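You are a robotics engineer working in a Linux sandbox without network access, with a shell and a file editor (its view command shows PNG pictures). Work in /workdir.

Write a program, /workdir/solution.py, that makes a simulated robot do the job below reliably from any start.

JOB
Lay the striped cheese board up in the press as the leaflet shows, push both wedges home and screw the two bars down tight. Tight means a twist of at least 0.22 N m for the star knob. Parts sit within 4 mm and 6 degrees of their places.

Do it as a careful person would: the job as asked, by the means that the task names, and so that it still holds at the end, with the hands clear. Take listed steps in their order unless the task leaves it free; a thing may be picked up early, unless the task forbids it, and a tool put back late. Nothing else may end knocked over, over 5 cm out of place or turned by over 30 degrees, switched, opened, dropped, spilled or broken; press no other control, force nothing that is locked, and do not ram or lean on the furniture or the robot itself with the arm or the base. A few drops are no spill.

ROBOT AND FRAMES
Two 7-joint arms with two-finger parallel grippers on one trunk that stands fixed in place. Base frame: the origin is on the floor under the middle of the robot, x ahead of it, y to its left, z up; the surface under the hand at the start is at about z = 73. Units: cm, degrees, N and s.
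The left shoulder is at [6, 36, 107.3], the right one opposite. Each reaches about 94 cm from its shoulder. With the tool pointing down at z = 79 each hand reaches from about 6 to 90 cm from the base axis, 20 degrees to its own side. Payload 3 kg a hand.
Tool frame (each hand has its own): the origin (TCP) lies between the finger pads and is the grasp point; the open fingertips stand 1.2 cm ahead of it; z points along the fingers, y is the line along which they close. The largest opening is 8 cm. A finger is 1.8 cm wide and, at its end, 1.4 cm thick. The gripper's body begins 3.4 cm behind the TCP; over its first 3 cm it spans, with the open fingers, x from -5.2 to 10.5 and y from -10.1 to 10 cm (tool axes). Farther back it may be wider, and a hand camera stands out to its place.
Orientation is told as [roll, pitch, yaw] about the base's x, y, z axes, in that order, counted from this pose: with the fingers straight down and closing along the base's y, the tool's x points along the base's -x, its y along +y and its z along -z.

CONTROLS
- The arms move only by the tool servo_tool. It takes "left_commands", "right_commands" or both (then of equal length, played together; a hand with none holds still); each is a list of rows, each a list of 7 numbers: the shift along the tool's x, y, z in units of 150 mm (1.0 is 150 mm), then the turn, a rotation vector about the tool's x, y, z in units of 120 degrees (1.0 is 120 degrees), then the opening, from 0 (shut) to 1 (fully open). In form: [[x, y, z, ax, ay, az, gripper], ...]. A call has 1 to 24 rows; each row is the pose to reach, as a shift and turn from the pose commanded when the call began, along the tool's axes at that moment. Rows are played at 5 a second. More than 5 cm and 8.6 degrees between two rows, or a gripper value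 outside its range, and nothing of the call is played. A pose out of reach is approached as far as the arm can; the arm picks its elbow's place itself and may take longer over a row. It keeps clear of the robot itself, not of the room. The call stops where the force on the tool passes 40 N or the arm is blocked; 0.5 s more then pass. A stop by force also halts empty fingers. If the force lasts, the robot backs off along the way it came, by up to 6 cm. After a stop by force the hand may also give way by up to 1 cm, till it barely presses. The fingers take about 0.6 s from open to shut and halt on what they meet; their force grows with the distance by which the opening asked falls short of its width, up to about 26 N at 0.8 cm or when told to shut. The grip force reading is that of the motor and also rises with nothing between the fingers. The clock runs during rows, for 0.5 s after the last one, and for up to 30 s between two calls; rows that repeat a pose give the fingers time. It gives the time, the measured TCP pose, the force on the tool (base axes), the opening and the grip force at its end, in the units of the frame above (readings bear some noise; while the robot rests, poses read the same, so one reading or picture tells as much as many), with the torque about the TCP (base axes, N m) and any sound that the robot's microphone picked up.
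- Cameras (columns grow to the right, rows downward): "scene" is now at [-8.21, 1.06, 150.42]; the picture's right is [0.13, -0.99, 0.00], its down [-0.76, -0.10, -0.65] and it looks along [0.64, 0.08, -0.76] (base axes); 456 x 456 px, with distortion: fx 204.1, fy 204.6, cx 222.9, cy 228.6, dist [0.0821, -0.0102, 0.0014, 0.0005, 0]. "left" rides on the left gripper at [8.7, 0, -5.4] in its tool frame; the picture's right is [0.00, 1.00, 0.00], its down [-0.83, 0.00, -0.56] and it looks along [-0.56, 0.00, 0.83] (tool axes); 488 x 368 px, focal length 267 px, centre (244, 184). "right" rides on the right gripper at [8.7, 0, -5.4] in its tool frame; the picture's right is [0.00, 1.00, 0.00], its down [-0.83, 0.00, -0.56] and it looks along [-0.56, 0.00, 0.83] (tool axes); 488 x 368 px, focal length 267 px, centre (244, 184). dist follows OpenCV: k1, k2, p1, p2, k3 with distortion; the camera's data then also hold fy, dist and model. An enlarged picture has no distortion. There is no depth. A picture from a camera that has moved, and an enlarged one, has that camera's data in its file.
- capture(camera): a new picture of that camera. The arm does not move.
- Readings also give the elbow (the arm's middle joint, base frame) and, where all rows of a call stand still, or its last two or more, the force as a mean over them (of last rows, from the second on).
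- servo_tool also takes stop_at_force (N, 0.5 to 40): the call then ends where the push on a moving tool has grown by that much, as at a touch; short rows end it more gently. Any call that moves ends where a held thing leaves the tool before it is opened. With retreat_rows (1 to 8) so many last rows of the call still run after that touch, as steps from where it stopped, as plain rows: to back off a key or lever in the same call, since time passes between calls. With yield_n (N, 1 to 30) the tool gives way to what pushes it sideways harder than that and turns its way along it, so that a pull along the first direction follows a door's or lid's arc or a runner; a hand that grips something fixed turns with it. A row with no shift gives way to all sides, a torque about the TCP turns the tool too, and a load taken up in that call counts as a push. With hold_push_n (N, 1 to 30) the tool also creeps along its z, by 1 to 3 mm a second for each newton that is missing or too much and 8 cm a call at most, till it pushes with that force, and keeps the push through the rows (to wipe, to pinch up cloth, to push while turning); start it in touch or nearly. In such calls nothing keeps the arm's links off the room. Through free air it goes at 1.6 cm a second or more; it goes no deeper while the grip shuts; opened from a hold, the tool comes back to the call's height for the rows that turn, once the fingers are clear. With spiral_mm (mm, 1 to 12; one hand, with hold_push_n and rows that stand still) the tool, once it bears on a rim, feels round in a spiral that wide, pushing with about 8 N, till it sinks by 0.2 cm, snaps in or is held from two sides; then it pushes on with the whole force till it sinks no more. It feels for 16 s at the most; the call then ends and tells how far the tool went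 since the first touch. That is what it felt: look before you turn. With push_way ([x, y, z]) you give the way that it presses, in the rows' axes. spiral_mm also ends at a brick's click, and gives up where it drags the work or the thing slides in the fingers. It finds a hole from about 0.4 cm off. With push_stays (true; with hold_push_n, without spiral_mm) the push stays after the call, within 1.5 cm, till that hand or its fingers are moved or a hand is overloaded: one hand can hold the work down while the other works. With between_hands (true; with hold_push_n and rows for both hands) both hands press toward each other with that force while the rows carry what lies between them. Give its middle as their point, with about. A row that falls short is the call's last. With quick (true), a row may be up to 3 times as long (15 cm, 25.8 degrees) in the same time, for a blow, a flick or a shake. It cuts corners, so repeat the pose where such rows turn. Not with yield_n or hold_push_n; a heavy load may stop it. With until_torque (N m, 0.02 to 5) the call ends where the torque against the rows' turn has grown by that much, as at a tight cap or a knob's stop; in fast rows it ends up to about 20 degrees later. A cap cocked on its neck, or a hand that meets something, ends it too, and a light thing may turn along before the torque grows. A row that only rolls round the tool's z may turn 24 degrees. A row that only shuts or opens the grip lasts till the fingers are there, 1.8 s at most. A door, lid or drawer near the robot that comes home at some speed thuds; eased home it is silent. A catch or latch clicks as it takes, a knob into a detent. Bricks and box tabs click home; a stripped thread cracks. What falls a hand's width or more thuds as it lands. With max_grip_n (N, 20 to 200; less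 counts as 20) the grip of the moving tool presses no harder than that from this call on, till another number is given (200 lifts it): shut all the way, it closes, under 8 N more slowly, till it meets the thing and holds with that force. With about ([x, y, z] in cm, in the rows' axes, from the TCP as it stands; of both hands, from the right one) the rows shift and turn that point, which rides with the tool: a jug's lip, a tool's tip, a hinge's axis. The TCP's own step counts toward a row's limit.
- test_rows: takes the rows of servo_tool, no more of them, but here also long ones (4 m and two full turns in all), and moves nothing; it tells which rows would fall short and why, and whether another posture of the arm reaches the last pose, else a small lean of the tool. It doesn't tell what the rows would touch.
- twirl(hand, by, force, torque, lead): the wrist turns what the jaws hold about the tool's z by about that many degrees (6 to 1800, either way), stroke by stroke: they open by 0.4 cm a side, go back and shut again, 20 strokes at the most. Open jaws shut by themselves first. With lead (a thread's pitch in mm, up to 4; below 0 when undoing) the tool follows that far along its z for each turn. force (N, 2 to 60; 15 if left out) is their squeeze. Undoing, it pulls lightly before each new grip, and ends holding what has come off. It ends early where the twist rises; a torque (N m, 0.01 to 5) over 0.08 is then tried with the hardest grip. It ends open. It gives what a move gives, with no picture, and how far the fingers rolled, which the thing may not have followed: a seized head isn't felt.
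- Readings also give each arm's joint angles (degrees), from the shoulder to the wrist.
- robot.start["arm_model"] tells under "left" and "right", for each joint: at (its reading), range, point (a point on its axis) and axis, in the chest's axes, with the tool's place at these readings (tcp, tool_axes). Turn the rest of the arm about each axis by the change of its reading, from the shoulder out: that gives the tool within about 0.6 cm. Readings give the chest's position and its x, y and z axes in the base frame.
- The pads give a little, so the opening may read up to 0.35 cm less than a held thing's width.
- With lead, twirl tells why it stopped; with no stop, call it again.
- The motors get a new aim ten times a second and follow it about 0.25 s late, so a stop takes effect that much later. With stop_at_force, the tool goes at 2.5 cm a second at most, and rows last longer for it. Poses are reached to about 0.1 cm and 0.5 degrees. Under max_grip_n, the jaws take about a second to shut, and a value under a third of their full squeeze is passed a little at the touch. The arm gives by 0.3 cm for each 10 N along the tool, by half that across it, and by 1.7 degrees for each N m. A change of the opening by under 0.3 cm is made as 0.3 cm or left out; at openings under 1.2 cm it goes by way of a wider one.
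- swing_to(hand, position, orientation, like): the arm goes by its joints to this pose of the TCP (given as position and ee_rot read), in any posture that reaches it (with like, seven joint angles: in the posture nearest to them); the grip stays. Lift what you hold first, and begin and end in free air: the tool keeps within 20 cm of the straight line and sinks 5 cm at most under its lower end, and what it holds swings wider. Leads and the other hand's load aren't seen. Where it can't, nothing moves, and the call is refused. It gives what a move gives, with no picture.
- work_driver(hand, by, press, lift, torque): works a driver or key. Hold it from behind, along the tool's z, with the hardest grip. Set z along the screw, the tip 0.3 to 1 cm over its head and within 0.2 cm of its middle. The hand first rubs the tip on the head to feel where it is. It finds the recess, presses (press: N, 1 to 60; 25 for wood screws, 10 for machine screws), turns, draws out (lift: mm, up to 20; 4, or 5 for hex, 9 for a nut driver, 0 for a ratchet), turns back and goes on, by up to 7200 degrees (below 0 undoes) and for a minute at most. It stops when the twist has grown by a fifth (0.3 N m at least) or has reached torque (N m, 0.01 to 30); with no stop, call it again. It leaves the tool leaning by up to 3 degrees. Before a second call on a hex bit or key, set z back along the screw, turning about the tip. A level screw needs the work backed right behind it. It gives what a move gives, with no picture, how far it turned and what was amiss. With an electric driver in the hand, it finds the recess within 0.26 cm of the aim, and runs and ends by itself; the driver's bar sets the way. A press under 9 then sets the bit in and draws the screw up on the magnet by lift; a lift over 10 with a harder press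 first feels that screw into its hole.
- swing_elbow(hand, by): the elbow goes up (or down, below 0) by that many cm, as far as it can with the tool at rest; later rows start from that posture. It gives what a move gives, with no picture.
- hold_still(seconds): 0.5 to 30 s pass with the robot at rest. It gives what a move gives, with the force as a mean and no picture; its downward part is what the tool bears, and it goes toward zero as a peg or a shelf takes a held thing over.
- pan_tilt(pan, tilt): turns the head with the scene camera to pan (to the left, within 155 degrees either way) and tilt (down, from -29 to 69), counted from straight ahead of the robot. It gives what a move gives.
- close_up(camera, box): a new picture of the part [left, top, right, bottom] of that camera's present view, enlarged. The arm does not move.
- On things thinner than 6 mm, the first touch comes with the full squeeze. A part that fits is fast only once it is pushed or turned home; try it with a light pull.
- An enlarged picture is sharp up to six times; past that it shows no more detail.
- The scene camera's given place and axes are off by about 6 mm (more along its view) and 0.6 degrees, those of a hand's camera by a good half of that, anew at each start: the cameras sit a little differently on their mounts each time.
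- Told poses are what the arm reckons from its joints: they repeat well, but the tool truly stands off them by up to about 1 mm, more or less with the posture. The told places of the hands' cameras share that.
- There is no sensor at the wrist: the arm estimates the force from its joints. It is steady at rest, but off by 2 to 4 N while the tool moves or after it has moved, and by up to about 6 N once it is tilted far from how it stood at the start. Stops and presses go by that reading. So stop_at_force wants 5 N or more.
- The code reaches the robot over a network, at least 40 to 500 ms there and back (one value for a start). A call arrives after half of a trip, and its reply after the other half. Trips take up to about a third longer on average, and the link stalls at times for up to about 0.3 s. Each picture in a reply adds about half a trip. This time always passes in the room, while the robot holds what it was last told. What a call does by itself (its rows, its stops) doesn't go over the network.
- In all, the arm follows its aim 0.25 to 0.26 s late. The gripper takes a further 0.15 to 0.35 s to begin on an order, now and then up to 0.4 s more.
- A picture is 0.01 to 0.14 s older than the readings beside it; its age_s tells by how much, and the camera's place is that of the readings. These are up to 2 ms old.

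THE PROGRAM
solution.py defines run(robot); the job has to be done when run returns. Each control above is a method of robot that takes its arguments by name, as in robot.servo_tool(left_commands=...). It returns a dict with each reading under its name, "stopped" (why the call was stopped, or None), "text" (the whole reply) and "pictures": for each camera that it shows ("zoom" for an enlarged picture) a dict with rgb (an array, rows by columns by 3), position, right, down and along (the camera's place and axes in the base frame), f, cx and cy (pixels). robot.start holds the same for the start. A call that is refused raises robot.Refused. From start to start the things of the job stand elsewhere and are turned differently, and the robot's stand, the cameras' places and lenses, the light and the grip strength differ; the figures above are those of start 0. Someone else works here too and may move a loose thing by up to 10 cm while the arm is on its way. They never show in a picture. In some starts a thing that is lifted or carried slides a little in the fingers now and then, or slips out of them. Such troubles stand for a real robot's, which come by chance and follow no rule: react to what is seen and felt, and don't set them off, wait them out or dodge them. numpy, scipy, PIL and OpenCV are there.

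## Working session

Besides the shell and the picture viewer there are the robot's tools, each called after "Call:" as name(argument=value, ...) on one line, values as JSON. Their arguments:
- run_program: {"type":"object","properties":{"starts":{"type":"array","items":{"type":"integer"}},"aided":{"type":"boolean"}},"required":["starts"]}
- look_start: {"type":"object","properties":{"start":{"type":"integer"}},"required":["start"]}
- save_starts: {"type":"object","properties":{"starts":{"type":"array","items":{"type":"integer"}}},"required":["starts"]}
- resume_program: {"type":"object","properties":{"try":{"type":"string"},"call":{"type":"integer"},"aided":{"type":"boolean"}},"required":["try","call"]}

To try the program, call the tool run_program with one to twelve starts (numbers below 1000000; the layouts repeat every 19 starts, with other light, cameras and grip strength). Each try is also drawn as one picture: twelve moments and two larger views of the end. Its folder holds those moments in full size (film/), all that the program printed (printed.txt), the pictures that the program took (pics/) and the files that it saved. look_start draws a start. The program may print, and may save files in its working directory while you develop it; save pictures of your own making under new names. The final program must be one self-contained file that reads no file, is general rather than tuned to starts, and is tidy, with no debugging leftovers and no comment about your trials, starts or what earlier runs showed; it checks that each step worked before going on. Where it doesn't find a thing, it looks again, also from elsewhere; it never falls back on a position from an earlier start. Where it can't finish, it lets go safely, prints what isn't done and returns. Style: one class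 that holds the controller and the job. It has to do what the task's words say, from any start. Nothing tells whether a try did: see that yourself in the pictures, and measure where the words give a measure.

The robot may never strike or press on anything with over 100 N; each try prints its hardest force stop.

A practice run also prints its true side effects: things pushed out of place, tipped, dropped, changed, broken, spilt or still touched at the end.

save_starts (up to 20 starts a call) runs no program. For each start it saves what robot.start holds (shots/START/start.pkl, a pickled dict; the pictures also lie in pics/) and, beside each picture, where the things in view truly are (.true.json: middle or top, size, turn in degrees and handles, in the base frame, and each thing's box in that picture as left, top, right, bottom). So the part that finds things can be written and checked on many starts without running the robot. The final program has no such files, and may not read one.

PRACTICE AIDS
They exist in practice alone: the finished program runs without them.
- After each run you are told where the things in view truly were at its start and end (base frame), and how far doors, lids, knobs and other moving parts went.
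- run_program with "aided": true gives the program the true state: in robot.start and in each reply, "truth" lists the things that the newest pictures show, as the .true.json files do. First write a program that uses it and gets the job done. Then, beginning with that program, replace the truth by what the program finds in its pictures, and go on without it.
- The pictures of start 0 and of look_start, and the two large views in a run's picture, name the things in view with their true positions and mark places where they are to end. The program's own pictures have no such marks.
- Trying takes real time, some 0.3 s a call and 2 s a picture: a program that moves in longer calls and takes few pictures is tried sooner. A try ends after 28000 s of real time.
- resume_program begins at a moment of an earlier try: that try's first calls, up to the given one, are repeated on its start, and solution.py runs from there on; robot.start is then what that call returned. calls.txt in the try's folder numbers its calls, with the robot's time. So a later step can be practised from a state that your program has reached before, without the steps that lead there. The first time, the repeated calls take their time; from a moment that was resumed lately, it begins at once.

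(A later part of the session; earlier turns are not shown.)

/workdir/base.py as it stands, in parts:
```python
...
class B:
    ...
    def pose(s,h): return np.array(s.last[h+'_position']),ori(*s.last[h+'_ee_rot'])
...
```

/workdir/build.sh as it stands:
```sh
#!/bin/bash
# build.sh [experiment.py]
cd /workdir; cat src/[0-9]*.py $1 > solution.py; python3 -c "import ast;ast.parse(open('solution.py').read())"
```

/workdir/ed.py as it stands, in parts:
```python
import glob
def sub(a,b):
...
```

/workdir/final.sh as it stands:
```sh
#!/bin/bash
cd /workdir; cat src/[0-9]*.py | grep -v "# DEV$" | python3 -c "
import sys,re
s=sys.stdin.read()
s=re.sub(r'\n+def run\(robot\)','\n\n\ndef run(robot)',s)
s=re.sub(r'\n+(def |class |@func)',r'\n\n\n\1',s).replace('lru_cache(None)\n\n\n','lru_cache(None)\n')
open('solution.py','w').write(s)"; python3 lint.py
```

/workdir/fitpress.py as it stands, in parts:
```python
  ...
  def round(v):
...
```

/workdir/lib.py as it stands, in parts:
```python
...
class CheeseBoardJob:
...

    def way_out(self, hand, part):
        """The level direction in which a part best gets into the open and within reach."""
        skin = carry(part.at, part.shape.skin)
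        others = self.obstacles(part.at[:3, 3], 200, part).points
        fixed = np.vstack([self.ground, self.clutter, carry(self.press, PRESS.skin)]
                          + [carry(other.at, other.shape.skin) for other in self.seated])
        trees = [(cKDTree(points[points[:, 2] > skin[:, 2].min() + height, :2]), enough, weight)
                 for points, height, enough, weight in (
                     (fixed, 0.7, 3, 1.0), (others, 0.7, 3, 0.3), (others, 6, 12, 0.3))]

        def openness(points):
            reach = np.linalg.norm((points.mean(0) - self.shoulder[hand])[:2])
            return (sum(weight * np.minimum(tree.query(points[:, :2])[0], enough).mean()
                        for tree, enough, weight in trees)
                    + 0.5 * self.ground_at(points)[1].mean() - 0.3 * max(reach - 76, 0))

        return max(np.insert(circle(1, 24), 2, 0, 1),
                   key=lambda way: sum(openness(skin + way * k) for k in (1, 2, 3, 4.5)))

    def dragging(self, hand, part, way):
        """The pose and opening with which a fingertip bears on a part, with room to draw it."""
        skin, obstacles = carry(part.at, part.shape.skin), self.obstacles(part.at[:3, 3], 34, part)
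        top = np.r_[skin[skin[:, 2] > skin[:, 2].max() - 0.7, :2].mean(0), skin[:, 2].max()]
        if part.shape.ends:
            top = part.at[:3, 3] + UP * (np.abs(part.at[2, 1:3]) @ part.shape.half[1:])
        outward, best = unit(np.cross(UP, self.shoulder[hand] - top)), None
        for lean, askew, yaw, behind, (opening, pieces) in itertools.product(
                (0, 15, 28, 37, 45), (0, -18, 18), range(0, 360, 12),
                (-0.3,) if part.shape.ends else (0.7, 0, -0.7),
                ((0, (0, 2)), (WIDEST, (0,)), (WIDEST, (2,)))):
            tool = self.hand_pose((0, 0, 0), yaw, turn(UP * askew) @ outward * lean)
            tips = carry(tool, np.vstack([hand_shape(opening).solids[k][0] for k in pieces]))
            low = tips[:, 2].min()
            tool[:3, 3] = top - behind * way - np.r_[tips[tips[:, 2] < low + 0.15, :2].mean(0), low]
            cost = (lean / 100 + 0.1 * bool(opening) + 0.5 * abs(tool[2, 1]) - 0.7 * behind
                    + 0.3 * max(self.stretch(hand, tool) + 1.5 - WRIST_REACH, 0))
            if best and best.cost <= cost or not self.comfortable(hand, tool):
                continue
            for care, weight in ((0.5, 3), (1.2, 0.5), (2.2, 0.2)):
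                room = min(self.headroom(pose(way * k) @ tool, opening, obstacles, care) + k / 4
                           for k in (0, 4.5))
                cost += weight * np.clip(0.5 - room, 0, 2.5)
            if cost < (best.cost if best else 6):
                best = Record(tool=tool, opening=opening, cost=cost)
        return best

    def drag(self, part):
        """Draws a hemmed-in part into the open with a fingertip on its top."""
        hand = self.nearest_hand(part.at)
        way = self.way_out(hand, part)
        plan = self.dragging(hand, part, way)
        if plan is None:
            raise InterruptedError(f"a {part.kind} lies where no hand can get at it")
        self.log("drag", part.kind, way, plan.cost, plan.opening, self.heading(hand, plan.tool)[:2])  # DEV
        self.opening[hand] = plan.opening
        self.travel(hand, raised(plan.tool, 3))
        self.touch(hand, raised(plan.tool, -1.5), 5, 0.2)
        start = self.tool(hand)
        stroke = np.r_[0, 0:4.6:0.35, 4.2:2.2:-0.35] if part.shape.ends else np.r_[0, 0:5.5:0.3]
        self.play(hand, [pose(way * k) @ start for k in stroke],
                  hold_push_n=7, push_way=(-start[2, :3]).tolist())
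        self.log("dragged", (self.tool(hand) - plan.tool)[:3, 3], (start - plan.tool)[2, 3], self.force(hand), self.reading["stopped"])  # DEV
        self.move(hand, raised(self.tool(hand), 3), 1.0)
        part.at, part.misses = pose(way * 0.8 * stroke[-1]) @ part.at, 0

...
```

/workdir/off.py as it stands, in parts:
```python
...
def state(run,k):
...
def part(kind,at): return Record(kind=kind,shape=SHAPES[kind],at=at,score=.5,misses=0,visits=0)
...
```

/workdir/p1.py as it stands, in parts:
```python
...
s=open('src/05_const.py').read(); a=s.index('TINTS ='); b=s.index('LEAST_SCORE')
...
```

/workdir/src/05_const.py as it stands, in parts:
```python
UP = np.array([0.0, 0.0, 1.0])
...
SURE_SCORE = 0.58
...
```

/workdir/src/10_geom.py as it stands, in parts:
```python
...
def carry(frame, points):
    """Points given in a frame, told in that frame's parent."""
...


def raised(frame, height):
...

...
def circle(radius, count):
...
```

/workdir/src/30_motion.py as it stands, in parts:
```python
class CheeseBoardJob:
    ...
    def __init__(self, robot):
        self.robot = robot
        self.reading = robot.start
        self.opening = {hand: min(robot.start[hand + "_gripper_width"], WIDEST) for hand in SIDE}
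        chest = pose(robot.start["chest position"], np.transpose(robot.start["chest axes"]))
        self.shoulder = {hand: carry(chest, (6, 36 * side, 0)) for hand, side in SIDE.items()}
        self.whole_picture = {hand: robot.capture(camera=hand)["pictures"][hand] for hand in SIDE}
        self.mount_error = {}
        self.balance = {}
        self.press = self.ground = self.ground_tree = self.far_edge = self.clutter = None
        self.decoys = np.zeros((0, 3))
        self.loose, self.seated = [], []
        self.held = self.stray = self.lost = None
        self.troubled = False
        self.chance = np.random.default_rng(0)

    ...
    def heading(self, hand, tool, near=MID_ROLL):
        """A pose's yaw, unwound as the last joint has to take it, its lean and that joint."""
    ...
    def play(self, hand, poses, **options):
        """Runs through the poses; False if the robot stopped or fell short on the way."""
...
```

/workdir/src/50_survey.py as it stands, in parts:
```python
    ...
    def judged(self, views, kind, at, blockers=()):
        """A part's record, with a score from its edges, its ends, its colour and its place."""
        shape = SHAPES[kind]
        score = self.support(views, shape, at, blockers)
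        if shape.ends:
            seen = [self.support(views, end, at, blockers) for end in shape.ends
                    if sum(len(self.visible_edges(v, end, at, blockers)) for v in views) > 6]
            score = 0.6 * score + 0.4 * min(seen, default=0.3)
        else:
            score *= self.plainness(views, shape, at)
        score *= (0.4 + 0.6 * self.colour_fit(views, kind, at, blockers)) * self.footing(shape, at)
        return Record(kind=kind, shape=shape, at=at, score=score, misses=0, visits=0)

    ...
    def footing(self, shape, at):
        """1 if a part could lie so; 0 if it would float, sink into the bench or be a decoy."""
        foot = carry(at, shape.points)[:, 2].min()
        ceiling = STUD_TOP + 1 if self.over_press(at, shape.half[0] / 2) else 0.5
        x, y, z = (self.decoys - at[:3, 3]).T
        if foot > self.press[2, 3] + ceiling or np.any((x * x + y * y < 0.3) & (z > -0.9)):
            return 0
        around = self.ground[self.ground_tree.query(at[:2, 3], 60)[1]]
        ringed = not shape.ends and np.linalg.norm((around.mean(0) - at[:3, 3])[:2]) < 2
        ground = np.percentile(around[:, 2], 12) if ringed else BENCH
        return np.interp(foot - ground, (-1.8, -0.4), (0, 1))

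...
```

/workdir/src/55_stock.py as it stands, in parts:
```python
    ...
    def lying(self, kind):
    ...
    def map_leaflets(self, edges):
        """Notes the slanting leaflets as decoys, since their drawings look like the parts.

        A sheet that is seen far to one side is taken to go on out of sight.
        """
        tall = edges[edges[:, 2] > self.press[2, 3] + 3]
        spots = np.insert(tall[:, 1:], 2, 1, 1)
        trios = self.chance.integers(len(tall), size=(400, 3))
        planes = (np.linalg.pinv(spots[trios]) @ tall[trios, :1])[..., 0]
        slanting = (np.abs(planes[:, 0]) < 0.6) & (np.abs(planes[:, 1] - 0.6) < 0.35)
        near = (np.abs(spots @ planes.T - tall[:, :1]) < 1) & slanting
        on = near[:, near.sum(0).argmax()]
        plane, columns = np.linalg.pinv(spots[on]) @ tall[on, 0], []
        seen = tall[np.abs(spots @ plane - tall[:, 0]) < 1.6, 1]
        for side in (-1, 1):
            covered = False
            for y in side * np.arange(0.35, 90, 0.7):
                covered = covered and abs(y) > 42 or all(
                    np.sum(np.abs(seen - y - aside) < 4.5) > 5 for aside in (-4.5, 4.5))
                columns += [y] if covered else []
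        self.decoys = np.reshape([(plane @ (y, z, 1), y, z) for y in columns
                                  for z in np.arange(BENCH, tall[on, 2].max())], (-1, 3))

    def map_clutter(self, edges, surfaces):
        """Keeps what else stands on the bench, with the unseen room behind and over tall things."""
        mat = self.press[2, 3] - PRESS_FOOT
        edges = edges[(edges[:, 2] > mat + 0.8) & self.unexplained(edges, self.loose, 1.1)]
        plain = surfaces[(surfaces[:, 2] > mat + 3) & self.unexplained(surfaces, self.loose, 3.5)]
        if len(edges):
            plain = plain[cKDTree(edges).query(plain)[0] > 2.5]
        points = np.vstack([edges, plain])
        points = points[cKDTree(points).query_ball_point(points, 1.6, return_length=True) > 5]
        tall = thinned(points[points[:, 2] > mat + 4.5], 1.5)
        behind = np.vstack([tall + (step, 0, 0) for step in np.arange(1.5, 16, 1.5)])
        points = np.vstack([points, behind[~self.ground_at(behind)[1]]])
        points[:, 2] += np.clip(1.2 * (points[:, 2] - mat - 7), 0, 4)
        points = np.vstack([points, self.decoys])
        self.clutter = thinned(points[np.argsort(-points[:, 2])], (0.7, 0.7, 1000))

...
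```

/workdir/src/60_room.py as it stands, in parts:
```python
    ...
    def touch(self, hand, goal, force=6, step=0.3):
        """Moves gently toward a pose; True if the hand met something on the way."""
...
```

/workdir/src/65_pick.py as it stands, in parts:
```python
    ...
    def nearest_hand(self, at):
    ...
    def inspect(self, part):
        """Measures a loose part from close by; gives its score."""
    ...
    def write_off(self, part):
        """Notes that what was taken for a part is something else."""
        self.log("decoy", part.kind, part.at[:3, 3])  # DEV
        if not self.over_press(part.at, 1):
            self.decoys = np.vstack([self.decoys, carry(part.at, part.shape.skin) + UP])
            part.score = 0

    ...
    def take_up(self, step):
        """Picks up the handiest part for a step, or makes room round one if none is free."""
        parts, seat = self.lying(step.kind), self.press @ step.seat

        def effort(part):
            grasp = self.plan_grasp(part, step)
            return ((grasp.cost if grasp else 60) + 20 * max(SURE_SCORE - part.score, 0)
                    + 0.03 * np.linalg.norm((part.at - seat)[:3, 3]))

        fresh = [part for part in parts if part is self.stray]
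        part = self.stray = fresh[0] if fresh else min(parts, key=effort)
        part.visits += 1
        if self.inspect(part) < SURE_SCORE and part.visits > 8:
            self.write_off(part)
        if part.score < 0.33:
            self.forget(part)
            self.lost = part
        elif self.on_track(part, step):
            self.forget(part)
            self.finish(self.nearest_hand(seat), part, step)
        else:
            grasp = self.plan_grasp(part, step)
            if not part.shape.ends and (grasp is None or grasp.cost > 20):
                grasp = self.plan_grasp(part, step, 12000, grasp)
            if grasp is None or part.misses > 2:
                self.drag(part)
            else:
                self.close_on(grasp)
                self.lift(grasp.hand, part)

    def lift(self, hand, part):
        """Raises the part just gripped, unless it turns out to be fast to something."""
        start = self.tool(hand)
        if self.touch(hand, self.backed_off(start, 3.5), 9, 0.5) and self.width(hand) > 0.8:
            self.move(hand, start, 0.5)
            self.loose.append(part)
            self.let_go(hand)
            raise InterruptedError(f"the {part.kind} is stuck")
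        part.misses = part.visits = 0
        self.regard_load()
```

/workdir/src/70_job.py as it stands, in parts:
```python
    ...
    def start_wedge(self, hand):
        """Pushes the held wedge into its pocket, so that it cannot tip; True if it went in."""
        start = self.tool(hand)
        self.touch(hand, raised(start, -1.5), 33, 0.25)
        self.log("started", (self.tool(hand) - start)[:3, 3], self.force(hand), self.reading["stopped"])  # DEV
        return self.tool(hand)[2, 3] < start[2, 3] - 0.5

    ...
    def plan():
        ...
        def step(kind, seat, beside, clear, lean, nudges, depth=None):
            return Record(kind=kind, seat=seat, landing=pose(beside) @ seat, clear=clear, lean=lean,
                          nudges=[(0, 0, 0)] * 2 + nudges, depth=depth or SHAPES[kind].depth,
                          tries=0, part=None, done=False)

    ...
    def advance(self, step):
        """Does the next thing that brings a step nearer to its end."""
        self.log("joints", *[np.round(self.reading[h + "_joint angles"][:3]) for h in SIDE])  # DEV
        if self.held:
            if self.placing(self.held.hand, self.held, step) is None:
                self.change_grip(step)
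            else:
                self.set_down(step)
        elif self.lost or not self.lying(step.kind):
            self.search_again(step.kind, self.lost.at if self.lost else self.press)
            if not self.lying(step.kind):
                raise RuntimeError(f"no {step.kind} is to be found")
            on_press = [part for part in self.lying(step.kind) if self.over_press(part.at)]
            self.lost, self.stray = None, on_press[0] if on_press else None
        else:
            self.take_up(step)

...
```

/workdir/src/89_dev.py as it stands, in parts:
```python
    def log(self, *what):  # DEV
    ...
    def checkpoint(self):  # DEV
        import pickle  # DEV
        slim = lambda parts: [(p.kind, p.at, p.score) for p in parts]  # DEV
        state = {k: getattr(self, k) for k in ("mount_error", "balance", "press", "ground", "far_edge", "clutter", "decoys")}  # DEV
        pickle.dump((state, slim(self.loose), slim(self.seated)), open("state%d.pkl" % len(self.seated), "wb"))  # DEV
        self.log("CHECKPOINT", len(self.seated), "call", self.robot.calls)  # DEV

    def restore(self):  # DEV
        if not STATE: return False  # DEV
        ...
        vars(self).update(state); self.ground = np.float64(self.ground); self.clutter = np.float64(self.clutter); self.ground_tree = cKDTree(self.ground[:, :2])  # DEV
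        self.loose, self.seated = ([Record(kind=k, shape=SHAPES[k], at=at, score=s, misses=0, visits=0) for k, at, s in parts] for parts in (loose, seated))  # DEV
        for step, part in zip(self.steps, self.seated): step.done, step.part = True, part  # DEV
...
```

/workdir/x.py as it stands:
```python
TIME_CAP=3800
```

View /workdir/runs/028_start13/film.png

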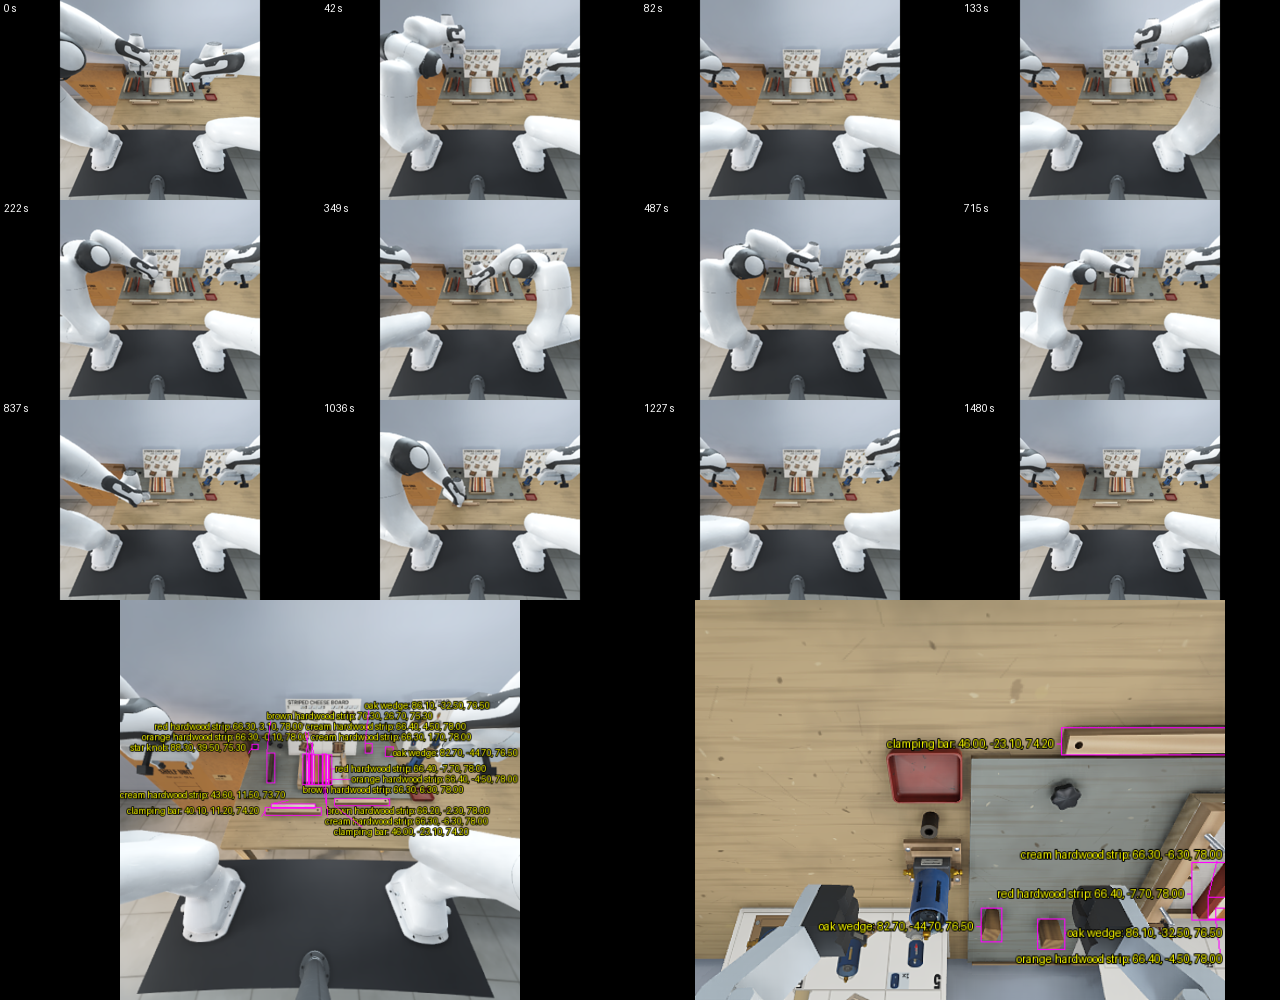

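```bash
cd /workdir && cat > p.py <<'EOF'
from ed import *
sub("self.touch(hand, raised(start, -1.5), 33, 0.25)","self.touch(hand, raised(start, -2.1), 33, 0.25)")
sub('''    def way_out(self, hand, part):
        """The level direction in which a part best gets into the open and within reach."""''','''    def ways_out(self, hand, part):
        """Level directions that bring a part into the open and within reach, the best first."""''')
sub('''        return max(np.insert(circle(1, 24), 2, 0, 1),
                   key=lambda way: sum(openness(skin + way * k) for k in (1, 2, 3, 4.5)))
''','''        def merit(way):
            lengthwise = abs(way @ part.at[:3, 0]) * bool(part.shape.ends)
            return sum(openness(skin + way * k) for k in (1, 2, 3, 4.5)) - 1.5 * lengthwise

        return sorted(np.insert(circle(1, 24), 2, 0, 1), key=merit, reverse=True)[:7]
''')
sub('''                best = Record(tool=tool, opening=opening, cost=cost)''','''                best = Record(tool=tool, opening=opening, way=way, cost=cost)''')
sub('''        """Draws a hemmed-in part into the open with a fingertip on its top."""
        hand = self.nearest_hand(part.at)
        way = self.way_out(hand, part)
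        plan = self.dragging(hand, part, way)
''','''        """Draws a hemmed-in part into the open with a fingertip on its top.

        It is then looked for like a lost one, since its neighbours may have moved along.
        """
        hand, self.lost = self.nearest_hand(part.at), part
        plans = (self.dragging(hand, part, way) for way in self.ways_out(hand, part))
        plan = next(filter(None, plans), None)
''')
sub('self.log("drag", part.kind, way,','self.log("drag", part.kind, plan.way,')
sub("self.play(hand, [pose(way * k) @ start for k in stroke],","self.play(hand, [pose(plan.way * k) @ start for k in stroke],")
sub("pose(way * 0.8 * stroke[-1])","pose(plan.way * 0.8 * stroke[-1])")
sub('''        part.visits += 1
        if self.inspect(part) < SURE_SCORE and part.visits > 8:
            self.write_off(part)
''','''        if self.inspect(part) < SURE_SCORE:
            part.doubts += 1
            if part.doubts > 7:
                self.write_off(part)
''')
sub("part.misses = part.visits = 0","part.misses = part.doubts = 0")
sub("score=score, misses=0, visits=0","score=score, misses=0, doubts=0")
sub("score=s, misses=0, visits=0","score=s, misses=0, doubts=0")
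sub("        self.decoys = np.zeros((0, 3))\n","        self.leaflets, self.decoys = np.zeros((0, 3)), []\n")
sub('''        self.decoys = np.reshape([(plane @ (y, z, 1), y, z) for y in columns
                                  for z in''','''        self.leaflets = np.reshape([(plane @ (y, z, 1), y, z) for y in columns
                                    for z in''')
sub("points = np.vstack([points, self.decoys])","points = np.vstack([points, self.leaflets])")
sub("x, y, z = (self.decoys - at[:3, 3]).T","x, y, z = (np.vstack([self.leaflets] + self.decoys) - at[:3, 3]).T")
sub("self.decoys = np.vstack([self.decoys, carry(part.at, part.shape.skin) + UP])","self.decoys.append(carry(part.at, part.shape.skin) + UP)")
sub('"clutter", "decoys")','"clutter", "decoys", "leaflets")')
sub('''            if not self.lying(step.kind):
                raise RuntimeError(f"no {step.kind} is to be found")
''','''            if not self.lying(step.kind):
                if not self.decoys:
                    raise RuntimeError(f"no {step.kind} is to be found")
                self.decoys.clear()
''')
sub("Notes the slanting leaflets as decoys, since","Notes where the slanting leaflets stand, since")
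EOF
python3 p.py; sed -n 60,100p off.py
```

```text
    vars(j).update(d); j.ground_tree=cKDTree(j.ground[:,:2])
    j.loose=[Record(kind=k,shape=SHAPES[k],at=levelled(at,16/SHAPES[k].half[0]),score=s,misses=0,visits=0) for k,at,s in d['loose']]
    return j
def why(j,p,step,n=5):
    ob=j.obstacles(p.at[:3,3],34,p); R=[]
    for g in j.grasps(p,step.depth):
        for h in SIDE:
            tool=p.at@g.tool
            if j.comfortable(h,tool):
                o=j.span(p.shape,inverse(g.tool))+.5; rs=[room_below(moved_planes(tool,pl),ob.points,.4*(ob.berths+.5*(k>=4))) for k,(_,pl) in enumerate(hand_shape(round(o,1)).solids)]
                k=np.argmin(rs); pl=moved_planes(tool,hand_shape(round(o,1)).solids[k][1])
                R.append((j.headroom(tool,o,ob,.4),h,g,k,pl,np.array(rs)))
    print(len(R),'comfortable')
    for r,h,g,k,pl,rs in sorted(R,key=lambda r:-r[0])[:n]:
        i=np.argmin([room_below(pl,ob.points[i:i+1],.4*(ob.berths[i:i+1]+.5*(k>=4))) for i in range(len(ob.points))])
        print('  %.1f'%r,h,'%.0f'%j.heading(h,p.at@g.tool)[0],j.heading(h,p.at@g.tool)[1].round(),k,ob.points[i],rs.round(1))
def picfiles(run):
    return sorted((f for f in glob.glob(run+'/pics/*.png') if not os.path.basename(f).startswith('000')),key=lambda f:int(os.path.basename(f).split('_')[0]))
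def timed(run,t0,t1):
    ts=[float(l.split()[1]) for l in open(run+'/calls.txt') if l.split()[-1] in('capture','close_up')]; fs=picfiles(run); assert len(ts)==len(fs),(len(ts),len(fs))
    return [f for t,f in zip(ts,fs) if t0<=t<=t1]
def state(run,k):
    n=int(run.split('start')[1]); j=CheeseBoardJob(Fake(n)); j.log=lambda *a:None
    d,lo,se=pickle.load(open(run+'/state%d.pkl'%k,'rb')); vars(j).update(d); j.ground_tree=cKDTree(j.ground[:,:2])
    j.loose,j.seated=([Record(kind=k,shape=SHAPES[k],at=at,score=s,misses=0,visits=0) for k,at,s in P] for P in (lo,se)); return j
def views_at(j,run,t0,t1,hand,width=8.0):
    j.reading=dict(j.reading); j.reading[hand+'_gripper_width']=width
    return [j.view_of(pic(f),hand) for f in timed(run,t0,t1)]
def parts_of(j,V,p,bl=()):
    s=j.support(V,p.shape,p.at,bl); e=[round(j.support(V,x,p.at,bl),2) for x in p.shape.ends]; c=j.colour_fit(V,p.kind,p.at,bl)
    print(p.kind,p.at[:3,3],p.at[:3,2],'score %.2f sup %.2f'%(p.score,s),e,'col %.2f'%c,j.last_tint,'plain %.2f'%j.plainness(V,p.shape,p.at))
def part(kind,at): return Record(kind=kind,shape=SHAPES[kind],at=at,score=.5,misses=0,visits=0)
def rebalance(j):
    for h in j.balance: j.balance[h]=j.balance[h]*np.array([1.036,1.004,.96])
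    return j
def survey(run,recal=False):
    """job and the 42 survey views of a full run"""
    j=state(run,0); fs=picfiles(run); fs=fs[[i for i,f in enumerate(fs) if 'zoom' in f][0]+1:]; V=[]
    for h in SIDE:
        P=[pic(f) for f in fs if h in os.path.basename(f)][:29]
        if recal:
```

```bash
cd /workdir && cat > p.py <<'EOF'
from ed import *
sub('''                if not self.decoys:
                    raise RuntimeError(f"no {step.kind} is to be found")
                self.decoys.clear()
''','''                if step.searched:
                    raise RuntimeError(f"no {step.kind} is to be found")
                step.searched, self.decoys = True, []
''')
sub("tries=0, part=None, done=False)","tries=0, searched=False, part=None, done=False)")
EOF
python3 p.py; sed -i 's/visits=0/doubts=0/g; s/,j.last_tint,/,/' off.py
sed -i "s/^    j.loose,j.seated=(\[Record/    if 'leaflets' not in d: j.leaflets,j.decoys=j.decoys,[]\n&/" off.py
cat > t60.py <<'EOF'
from off import *
j=state('runs/028_start13',9); p=j.lying('cream')[0]; step=j.plan()[9]
print(p.at[:3,3],[ (q.kind,q.at[:3,3]) for q in j.lying('bar')])
t=time.time()
for w in j.ways_out('left',p):
    d=j.dragging('left',p,w); print(w,d and (round(d.cost,2),d.opening,j.heading('left',d.tool)[:2]),round(time.time()-t,1))
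g=j.ground; m=(abs(g[:,1]-18)<11)&(g[:,0]>40)&(g[:,0]<52)
for x in range(40,52): s=m&(abs(g[:,0]-x-.5)<.5); print(x,s.sum(),np.median(g[s,2]).round(1) if s.any() else '',end='; ')
EOF
python3 t60.py; grep -E "drag|inspected cream" runs/023_start13/log.txt | tail -8 | cut -c1-150
```

```text
[46.1  18.38 73.69] [('bar', array([43.17, 12.56, 74.21])), ('bar', array([ 45.98, -22.17,  75.23]))]
[-1.  0.  0.] (np.float64(1.09), 0, (np.float64(7.105427357601002e-15), array([ 0., -0.,  0.]))) 1.1
[-0.97 -0.26  0.  ] (np.float64(1.06), 0, (np.float64(-1.4210854715202004e-14), array([ 0., -0.,  0.]))) 2.2
[-0.97  0.26  0.  ] (np.float64(1.13), 0, (np.float64(0.0), array([ 0., -0.,  0.]))) 3.3
[-0.87 -0.5   0.  ] (np.float64(1.06), 0, (np.float64(1.0658141036401503e-14), array([ 0., -0.,  0.]))) 4.3
[-0.87  0.5   0.  ] (np.float64(1.27), 8.0, (np.float64(47.99999999999999), array([ 0., -0.,  0.]))) 5.4
[-0.71 -0.71  0.  ] (np.float64(1.26), 0, (np.float64(-1.7763568394002505e-14), array([ 0., -0.,  0.]))) 6.5
[-0.5  -0.87  0.  ] (np.float64(1.48), 0, (np.float64(-1.7763568394002505e-14), array([ 0., -0.,  0.]))) 7.6
40 2 73.6; 41 16 73.0; 42 7 73.1; 43 21 73.1; 44 17 73.1; 45 19 72.8; 46 19 73.0; 47 8 73.1; 48 1 73.0; 49 29 74.3; 50 17 74.3; 51 16 74.3; 264 inspected cream [68.4  36.86 75.29] [-1.    0.01  0.  ] [ 0.   -0.01  1.  ] 0.74 ERR [-0.1   0.06 -0.01] yaw -91.0 tilt 0
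378 inspected cream [ 68.84 -25.97  75.3 ] [-1.   -0.01 -0.  ] [ 0. -0. -1.] 0.68 ERR [0.04 0.03 0.  ] yaw -89.0 tilt 0
604 inspected cream [ 68.84 -30.58  75.33] [1.   0.01 0.  ] [-0. -0.  1.] 0.75 ERR [0.04 0.02 0.03] yaw -89.0 tilt 0
727 inspected cream [46.   18.38 73.7 ] [-0.  1.  0.] [ 1.    0.   -0.04] 0.76 ERR [ 0.    0.08 -0.  ] yaw 89.0 tilt 90
727 drag cream [-0.5   0.87  0.  ] 1.73 0 (np.float64(1.0658141036401503e-14), array([ 0., -0.,  0.]))
742 dragged [-1.22  2.13 -0.09] -0.08 [-1.5  3.3  7. ] None
748 inspected cream [44.77 20.56 73.68] [-0.03  1.   -0.  ] [1.   0.03 0.  ] 0.79 ERR [-0.03  0.06 -0.02] yaw 76.0 tilt 90
```

```bash
cd /workdir && ./final.sh && ./build.sh x.py; rm -rf runs/028_start{6,9,11,16,17,18,5}/pics
```

```text
ARGS 1955 patience
ARGS 2042 patience
ARGS 2066 patience
unused ['__init__']
long []
```

Call:
run_program(starts=[13,51,52,40,38,29,31,53], aided=true)

```text
start 13: the program ran to its end; ended at 2424 s after 1042 calls; force stops 0; side effects: none; picture: runs/029_start13/film.png
truly, at the start (base frame, cm): brown hardwood strip middle [63.1, 16.9, 75.3], turned -80.0 degrees; cream hardwood strip middle [68.8, -30.6, 75.3], turned -89.0 degrees; red hardwood strip middle [69.1, 23.0, 75.3], turned -90.0 degrees; cream hardwood strip middle [46.0, 18.3, 73.7], turned 89.0 degrees; orange hardwood strip middle [68.8, -21.4, 75.3], turned -89.0 degrees; brown hardwood strip middle [69.1, -35.2, 75.3], turned -90.0 degrees; orange hardwood strip middle [68.5, 32.2, 75.3], turned -91.0 degrees; cream hardwood strip middle [68.8, -26.0, 75.3], turned -89.0 degrees; red hardwood strip middle [69.1, -39.8, 75.3], turned -90.0 degrees; cream hardwood strip middle [68.5, 36.8, 75.3], turned -91.0 degrees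; brown hardwood strip middle [70.3, 26.7, 75.3], turned 93.0 degrees; oak wedge middle [82.7, -44.7, 76.5], turned -102.0 degrees; oak wedge middle [86.1, -32.5, 76.5], turned -7.0 degrees; clamping bar middle [43.1, 12.5, 74.2], turned -89.0 degrees; clamping bar middle [46.0, -23.1, 74.2], turned 91.0 degrees; star knob middle [88.3, 39.5, 75.3], turned -57.0 degrees
truly, at the end (base frame, cm): brown hardwood strip middle [66.1, 6.3, 78.0], turned 90.0 degrees; cream hardwood strip middle [66.1, 1.7, 78.0], turned -90.0 degrees; red hardwood strip middle [66.2, -7.7, 78.0], turned 90.0 degrees; cream hardwood strip middle [66.2, -9.1, 78.0], turned 90.0 degrees; orange hardwood strip middle [66.1, -4.5, 78.0], turned -90.0 degrees; brown hardwood strip middle [66.1, -2.3, 78.0], turned -90.0 degrees; orange hardwood strip middle [66.1, -0.1, 78.0], turned -90.0 degrees; cream hardwood strip middle [66.1, 4.5, 78.0], turned -90.0 degrees; red hardwood strip middle [66.1, 3.1, 78.0], turned -90.0 degrees; cream hardwood strip middle [66.3, -6.3, 78.0], turned -90.0 degrees; brown hardwood strip middle [66.2, -10.9, 78.0], turned 90.0 degrees; oak wedge middle [69.5, -13.5, 79.2], turned -90.0 degrees; oak wedge middle [62.9, -13.5, 79.2], turned -90.0 degrees; clamping bar middle [74.3, -3.7, 80.3], turned -90.0 degrees; clamping bar middle [57.9, -3.8, 80.3], turned 90.0 degrees; star knob middle [74.4, -16.0, 82.6], turned 179.0 degrees
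Trying again: the fingers find no room round the cream
Trying again: the fingers find no room round the cream
Trying again: the fingers find no room round the cream

start 51: the program ran to its end; ended at 2246 s after 1040 calls; force stops 0; side effects: none; picture: runs/029_start51/film.png
truly, at the start (base frame, cm): brown hardwood strip middle [63.1, 16.9, 75.3], turned -80.0 degrees; cream hardwood strip middle [68.8, -30.6, 75.3], turned -89.0 degrees; red hardwood strip middle [69.1, 23.0, 75.3], turned -90.0 degrees; cream hardwood strip middle [46.0, 18.3, 73.7], turned 89.0 degrees; orange hardwood strip middle [68.8, -21.4, 75.3], turned -89.0 degrees; brown hardwood strip middle [69.1, -35.2, 75.3], turned -90.0 degrees; orange hardwood strip middle [68.5, 32.2, 75.3], turned -91.0 degrees; cream hardwood strip middle [68.8, -26.0, 75.3], turned -89.0 degrees; red hardwood strip middle [69.1, -39.8, 75.3], turned -90.0 degrees; cream hardwood strip middle [68.5, 36.8, 75.3], turned -91.0 degrees; brown hardwood strip middle [70.3, 26.7, 75.3], turned 93.0 degrees; oak wedge middle [82.7, -44.7, 76.5], turned -102.0 degrees; oak wedge middle [86.1, -32.5, 76.5], turned -7.0 degrees; clamping bar middle [43.1, 12.5, 74.2], turned -89.0 degrees; clamping bar middle [46.0, -23.1, 74.2], turned 91.0 degrees; star knob middle [88.3, 39.5, 75.3], turned -57.0 degrees
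truly, at the end (base frame, cm): brown hardwood strip middle [66.2, 6.3, 78.0], turned 90.0 degrees; cream hardwood strip middle [66.2, -6.3, 78.0], turned -90.0 degrees; red hardwood strip middle [66.1, -7.7, 78.0], turned 90.0 degrees; cream hardwood strip middle [66.2, -9.1, 78.0], turned 90.0 degrees; orange hardwood strip middle [66.2, -4.5, 78.0], turned -90.0 degrees; brown hardwood strip middle [66.2, -2.3, 78.0], turned -90.0 degrees; orange hardwood strip middle [66.2, -0.1, 78.0], turned -90.0 degrees; cream hardwood strip middle [66.2, 1.7, 78.0], turned -90.0 degrees; red hardwood strip middle [66.2, 3.1, 78.0], turned -90.0 degrees; cream hardwood strip middle [66.1, 4.5, 78.0], turned -90.0 degrees; brown hardwood strip middle [66.2, -10.9, 78.0], turned 90.0 degrees; oak wedge middle [69.5, -13.6, 79.2], turned -89.0 degrees; oak wedge middle [62.9, -13.6, 79.2], turned -91.0 degrees; clamping bar middle [74.3, -3.8, 80.3], turned -90.0 degrees; clamping bar middle [57.9, -3.9, 80.3], turned 90.0 degrees; star knob middle [74.4, -16.0, 82.6], turned 177.0 degrees

start 52: the program ran to its end; ended at 2323 s after 1024 calls; force stops 0; side effects: none; picture: runs/029_start52/film.png
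truly, at the start (base frame, cm): brown hardwood strip middle [68.5, 23.8, 75.3], turned -91.0 degrees; cream hardwood strip middle [68.8, -20.6, 75.3], turned -89.0 degrees; red hardwood strip middle [44.0, 38.7, 73.7], turned 158.0 degrees; cream hardwood strip middle [68.5, 28.4, 75.3], turned -91.0 degrees; orange hardwood strip middle [68.8, -11.4, 75.3], turned -89.0 degrees; brown hardwood strip middle [69.1, -25.2, 75.3], turned -90.0 degrees; orange hardwood strip middle [68.5, 42.2, 75.3], turned -91.0 degrees; cream hardwood strip middle [68.8, -16.0, 75.3], turned -89.0 degrees; red hardwood strip middle [70.9, -33.4, 75.3], turned 69.0 degrees; cream hardwood strip middle [68.5, 46.8, 75.3], turned -91.0 degrees; brown hardwood strip middle [68.8, 37.6, 75.3], turned -89.0 degrees; oak wedge middle [92.5, -21.8, 76.5], turned 93.0 degrees; oak wedge middle [86.3, -30.3, 76.5], turned -136.0 degrees; clamping bar middle [53.0, 36.2, 75.4], turned -90.0 degrees; clamping bar middle [53.0, -23.8, 75.4], turned -90.0 degrees; star knob middle [91.1, 47.5, 75.3], turned -8.0 degrees
truly, at the end (base frame, cm): brown hardwood strip middle [66.1, 7.7, 78.0], turned -90.0 degrees; cream hardwood strip middle [66.1, 3.7, 78.0], turned -90.0 degrees; red hardwood strip middle [66.2, 2.3, 78.0], turned 90.0 degrees; cream hardwood strip middle [66.1, 14.5, 78.0], turned -90.0 degrees; orange hardwood strip middle [66.1, 5.5, 78.0], turned -90.0 degrees; brown hardwood strip middle [66.0, 16.3, 78.0], turned -90.0 degrees; orange hardwood strip middle [66.0, 9.9, 78.0], turned -90.0 degrees; cream hardwood strip middle [66.1, 11.7, 78.0], turned -90.0 degrees; red hardwood strip middle [66.0, 13.1, 78.0], turned 90.0 degrees; cream hardwood strip middle [66.1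, 0.9, 78.0], turned 90.0 degrees; brown hardwood strip middle [66.1, -0.9, 78.0], turned -90.0 degrees; oak wedge middle [62.8, -3.6, 79.2], turned -90.0 degrees; oak wedge middle [69.4, -3.6, 79.2], turned -90.0 degrees; clamping bar middle [57.9, 6.2, 80.3], turned -90.0 degrees; clamping bar middle [74.3, 6.3, 80.3], turned -90.0 degrees; star knob middle [57.9, -6.0, 82.6], turned 59.0 degrees

start 40: the program ran to its end; ended at 2307 s after 1040 calls; force stops 1, the hardest at 48 N; side effects: none; picture: runs/029_start40/film.png
truly, at the start (base frame, cm): brown hardwood strip middle [68.5, 13.8, 75.3], turned -91.0 degrees; cream hardwood strip middle [68.8, -30.6, 75.3], turned -89.0 degrees; red hardwood strip middle [44.8, 23.0, 74.8], turned -154.0 degrees; cream hardwood strip middle [68.5, 18.4, 75.3], turned -91.0 degrees; orange hardwood strip middle [46.2, -5.7, 74.9], turned -20.0 degrees; brown hardwood strip middle [69.1, -35.2, 75.3], turned -90.0 degrees; orange hardwood strip middle [68.5, 32.2, 75.3], turned -91.0 degrees; cream hardwood strip middle [68.8, -26.0, 75.3], turned -89.0 degrees; red hardwood strip middle [69.1, -39.8, 75.3], turned -90.0 degrees; cream hardwood strip middle [68.5, 36.8, 75.3], turned -91.0 degrees; brown hardwood strip middle [67.5, 24.7, 75.3], turned 77.0 degrees; oak wedge middle [78.6, -53.1, 74.2], turned -96.0 degrees; oak wedge middle [87.1, -42.8, 76.5], turned 108.0 degrees; clamping bar middle [53.0, 26.2, 75.4], turned -90.0 degrees; clamping bar middle [53.0, -33.8, 75.4], turned -90.0 degrees; star knob middle [83.0, 39.2, 75.3], turned 72.0 degrees
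truly, at the end (base frame, cm): brown hardwood strip middle [66.1, -11.0, 78.0], turned -90.0 degrees; cream hardwood strip middle [66.2, 1.6, 78.0], turned -90.0 degrees; red hardwood strip middle [66.1, 3.0, 78.0], turned 90.0 degrees; cream hardwood strip middle [66.1, 4.4, 78.0], turned -90.0 degrees; orange hardwood strip middle [66.1, -4.6, 78.0], turned -90.0 degrees; brown hardwood strip middle [66.0, -2.4, 78.0], turned -90.0 degrees; orange hardwood strip middle [66.0, -0.2, 78.0], turned -90.0 degrees; cream hardwood strip middle [66.1, -9.2, 78.0], turned 90.0 degrees; red hardwood strip middle [66.1, -7.8, 78.0], turned -90.0 degrees; cream hardwood strip middle [66.1, -6.4, 78.0], turned -90.0 degrees; brown hardwood strip middle [66.2, 6.2, 78.0], turned 90.0 degrees; oak wedge middle [62.8, -13.6, 79.2], turned -90.0 degrees; oak wedge middle [69.4, -13.6, 79.2], turned -90.0 degrees; clamping bar middle [57.9, -3.9, 80.3], turned -90.0 degrees; clamping bar middle [74.2, -3.8, 80.3], turned -90.0 degrees; star knob middle [74.3, -16.1, 82.6], turned -2.0 degrees
Trying again: the orange slipped out
Trying again: the cream is not where it was
Trying again: the wedge is stuck

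start 38: the program ran to its end; ended at 2295 s after 1002 calls; force stops 0; side effects: none; picture: runs/029_start38/film.png
truly, at the start (base frame, cm): brown hardwood strip middle [68.5, 23.8, 75.3], turned -91.0 degrees; cream hardwood strip middle [68.8, -20.6, 75.3], turned -89.0 degrees; red hardwood strip middle [69.1, 33.0, 75.3], turned -90.0 degrees; cream hardwood strip middle [45.5, 40.1, 74.7], turned -164.0 degrees; orange hardwood strip middle [68.8, -11.4, 75.3], turned -89.0 degrees; brown hardwood strip middle [69.1, -25.2, 75.3], turned -90.0 degrees; orange hardwood strip middle [68.5, 42.2, 75.3], turned -91.0 degrees; cream hardwood strip middle [43.4, -17.0, 74.1], turned -179.0 degrees; red hardwood strip middle [69.1, -29.8, 75.3], turned -90.0 degrees; cream hardwood strip middle [68.5, 46.8, 75.3], turned -91.0 degrees; brown hardwood strip middle [68.8, 37.6, 75.3], turned -89.0 degrees; oak wedge middle [87.5, -32.1, 76.5], turned -4.0 degrees; oak wedge middle [84.3, -39.8, 76.2], turned 40.0 degrees; clamping bar middle [53.0, 36.2, 75.4], turned -90.0 degrees; clamping bar middle [49.2, -23.3, 75.4], turned -93.0 degrees; star knob middle [87.6, 50.2, 75.3], turned -138.0 degrees
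truly, at the end (base frame, cm): brown hardwood strip middle [66.1, -0.9, 78.0], turned -90.0 degrees; cream hardwood strip middle [66.1, 11.7, 78.0], turned -90.0 degrees; red hardwood strip middle [66.0, 13.1, 78.0], turned -90.0 degrees; cream hardwood strip middle [66.1, 0.9, 78.0], turned -90.0 degrees; orange hardwood strip middle [66.0, 5.5, 78.0], turned -90.0 degrees; brown hardwood strip middle [66.1, 7.7, 78.0], turned -90.0 degrees; orange hardwood strip middle [66.1, 9.9, 78.0], turned -90.0 degrees; cream hardwood strip middle [66.1, 3.7, 78.0], turned 90.0 degrees; red hardwood strip middle [66.1, 2.3, 78.0], turned 90.0 degrees; cream hardwood strip middle [66.1, 14.5, 78.0], turned -90.0 degrees; brown hardwood strip middle [66.0, 16.3, 78.0], turned -90.0 degrees; oak wedge middle [69.4, -3.6, 79.2], turned -90.0 degrees; oak wedge middle [62.9, -3.6, 79.2], turned -90.0 degrees; clamping bar middle [57.8, 6.1, 80.3], turned -90.0 degrees; clamping bar middle [74.3, 6.2, 80.3], turned -90.0 degrees; star knob middle [57.9, 18.3, 82.6], turned -148.0 degrees
Trying again: the red is not where it was

start 29: the program ran to its end; ended at 2516 s after 1033 calls; force stops 0; side effects: none; picture: runs/029_start29/film.png
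truly, at the start (base frame, cm): brown hardwood strip middle [68.5, 13.8, 75.3], turned -91.0 degrees; cream hardwood strip middle [68.8, -30.6, 75.3], turned -89.0 degrees; red hardwood strip middle [69.1, 23.0, 75.3], turned -90.0 degrees; cream hardwood strip middle [68.5, 18.4, 75.3], turned -91.0 degrees; orange hardwood strip middle [68.8, -21.4, 75.3], turned -89.0 degrees; brown hardwood strip middle [69.1, -35.2, 75.3], turned -90.0 degrees; orange hardwood strip middle [68.5, 32.2, 75.3], turned -91.0 degrees; cream hardwood strip middle [68.8, -26.0, 75.3], turned -89.0 degrees; red hardwood strip middle [69.1, -39.8, 75.3], turned -90.0 degrees; cream hardwood strip middle [68.5, 36.8, 75.3], turned -91.0 degrees; brown hardwood strip middle [68.8, 27.6, 75.3], turned -89.0 degrees; oak wedge middle [91.9, -35.9, 76.5], turned -119.0 degrees; oak wedge middle [86.3, -42.2, 76.5], turned 12.0 degrees; clamping bar middle [43.8, 22.0, 74.9], turned 70.0 degrees; clamping bar middle [46.0, -16.2, 74.2], turned -87.0 degrees; star knob middle [91.8, 27.7, 75.3], turned 151.0 degrees
truly, at the end (base frame, cm): brown hardwood strip middle [65.9, -10.8, 78.0], turned -90.0 degrees; cream hardwood strip middle [65.9, -6.2, 78.0], turned -90.0 degrees; red hardwood strip middle [65.8, 3.2, 78.0], turned -90.0 degrees; cream hardwood strip middle [65.8, 4.6, 78.0], turned -90.0 degrees; orange hardwood strip middle [65.8, -4.4, 78.0], turned -90.0 degrees; brown hardwood strip middle [65.8, -2.2, 78.0], turned -90.0 degrees; orange hardwood strip middle [65.9, 0.0, 78.0], turned 90.0 degrees; cream hardwood strip middle [65.8, 1.8, 78.0], turned -90.0 degrees; red hardwood strip middle [65.9, -7.6, 78.0], turned -90.0 degrees; cream hardwood strip middle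 [65.9, -9.1, 78.0], turned -90.0 degrees; brown hardwood strip middle [65.9, 6.3, 78.0], turned -90.0 degrees; oak wedge middle [62.6, -13.5, 79.2], turned -90.0 degrees; oak wedge middle [69.2, -13.5, 79.2], turned -90.0 degrees; clamping bar middle [74.0, -3.7, 80.3], turned 90.0 degrees; clamping bar middle [57.6, -3.7, 80.3], turned -90.0 degrees; star knob middle [57.7, -15.9, 82.6], turned -121.0 degrees
Trying again: the orange is not where it was

start 31: the program ran to its end; ended at 2374 s after 1051 calls; force stops 2, the hardest at 69 N; side effects: none; picture: runs/029_start31/film.png
truly, at the start (base frame, cm): brown hardwood strip middle [68.5, 23.8, 75.3], turned -91.0 degrees; cream hardwood strip middle [68.8, -20.6, 75.3], turned -89.0 degrees; red hardwood strip middle [69.1, 33.0, 75.3], turned -90.0 degrees; cream hardwood strip middle [50.1, 39.4, 75.3], turned 152.0 degrees; orange hardwood strip middle [68.8, -11.4, 75.3], turned -89.0 degrees; brown hardwood strip middle [55.3, -27.3, 75.3], turned -180.0 degrees; orange hardwood strip middle [68.5, 42.2, 75.3], turned -91.0 degrees; cream hardwood strip middle [68.8, -16.0, 75.3], turned -89.0 degrees; red hardwood strip middle [69.1, -29.8, 75.3], turned -90.0 degrees; cream hardwood strip middle [68.5, 46.8, 75.3], turned -91.0 degrees; brown hardwood strip middle [68.8, 37.6, 75.3], turned -89.0 degrees; oak wedge middle [85.1, -29.2, 76.5], turned -117.0 degrees; oak wedge middle [93.4, -27.2, 76.5], turned 136.0 degrees; clamping bar middle [43.1, 13.6, 75.0], turned -126.0 degrees; clamping bar middle [43.3, -18.8, 74.2], turned 100.0 degrees; star knob middle [91.8, 46.2, 75.3], turned 158.0 degrees
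truly, at the end (base frame, cm): brown hardwood strip middle [66.0, -1.0, 78.0], turned -90.0 degrees; cream hardwood strip middle [66.0, 3.6, 78.0], turned -90.0 degrees; red hardwood strip middle [66.0, 13.0, 78.0], turned -90.0 degrees; cream hardwood strip middle [66.0, 0.8, 78.0], turned 90.0 degrees; orange hardwood strip middle [66.0, 5.4, 78.0], turned -90.0 degrees; brown hardwood strip middle [66.0, 7.6, 78.0], turned 90.0 degrees; orange hardwood strip middle [66.1, 9.8, 78.0], turned -90.0 degrees; cream hardwood strip middle [66.0, 11.6, 78.0], turned -90.0 degrees; red hardwood strip middle [66.0, 2.2, 78.0], turned -90.0 degrees; cream hardwood strip middle [66.0, 14.4, 78.0], turned -90.0 degrees; brown hardwood strip middle [66.1, 16.2, 78.0], turned -90.0 degrees; oak wedge middle [69.3, -3.7, 79.2], turned -90.0 degrees; oak wedge middle [62.7, -3.6, 79.2], turned -91.0 degrees; clamping bar middle [74.2, 6.1, 80.3], turned -91.0 degrees; clamping bar middle [57.8, 6.2, 80.3], turned 89.0 degrees; star knob middle [74.2, -6.1, 82.6], turned 115.0 degrees
Trying again: the wedge is not where it was
Trying again: the fingers find no room round the knob
Trying again: the fingers find no room round the knob
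Trying again: the fingers find no room round the knob
Trying again: the knob is not where it was

start 53: the program ran to its end; ended at 2527 s after 1092 calls; force stops 0; side effects: none; picture: runs/029_start53/film.png
truly, at the start (base frame, cm): brown hardwood strip middle [68.5, 18.8, 75.3], turned -91.0 degrees; cream hardwood strip middle [68.8, -25.6, 75.3], turned -89.0 degrees; red hardwood strip middle [69.1, 28.0, 75.3], turned -90.0 degrees; cream hardwood strip middle [44.5, 28.4, 74.7], turned -159.0 degrees; orange hardwood strip middle [68.8, -16.4, 75.3], turned -89.0 degrees; brown hardwood strip middle [69.1, -30.2, 75.3], turned -90.0 degrees; orange hardwood strip middle [68.5, 37.2, 75.3], turned -91.0 degrees; cream hardwood strip middle [68.8, -21.0, 75.3], turned -89.0 degrees; red hardwood strip middle [69.1, -34.8, 75.3], turned -90.0 degrees; cream hardwood strip middle [68.5, 41.8, 75.3], turned -91.0 degrees; brown hardwood strip middle [68.8, 32.6, 75.3], turned -89.0 degrees; oak wedge middle [89.7, -30.6, 76.5], turned -99.0 degrees; oak wedge middle [84.4, -41.8, 76.5], turned -140.0 degrees; clamping bar middle [44.0, 0.6, 74.3], turned 95.0 degrees; clamping bar middle [53.0, -28.8, 75.4], turned -90.0 degrees; star knob middle [94.0, 32.9, 75.3], turned -147.0 degrees
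truly, at the end (base frame, cm): brown hardwood strip middle [66.2, -5.9, 78.0], turned -90.0 degrees; cream hardwood strip middle [66.1, 6.7, 78.0], turned -90.0 degrees; red hardwood strip middle [66.1, 8.1, 78.0], turned -90.0 degrees; cream hardwood strip middle [66.3, -4.1, 78.0], turned 90.0 degrees; orange hardwood strip middle [66.2, 0.5, 78.0], turned -90.0 degrees; brown hardwood strip middle [66.1, 2.7, 78.0], turned -90.0 degrees; orange hardwood strip middle [66.1, 4.9, 78.0], turned -90.0 degrees; cream hardwood strip middle [66.1, 9.5, 78.0], turned -90.0 degrees; red hardwood strip middle [66.3, -2.7, 78.0], turned -90.0 degrees; cream hardwood strip middle [66.2, -1.3, 78.0], turned -90.0 degrees; brown hardwood strip middle [66.2, 11.3, 78.0], turned 90.0 degrees; oak wedge middle [69.5, -8.5, 79.2], turned -90.0 degrees; oak wedge middle [62.9, -8.6, 79.2], turned -90.0 degrees; clamping bar middle [58.1, 1.3, 80.3], turned 90.0 degrees; clamping bar middle [74.3, 1.3, 80.3], turned -90.0 degrees; star knob middle [57.9, 13.4, 82.6], turned -4.0 degrees
Trying again: the brown is not where it was
Trying again: the red slipped out
Trying again: stopped in row 4 (right hand): the held thing left the tool; the commanded pose is now the measured one
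```

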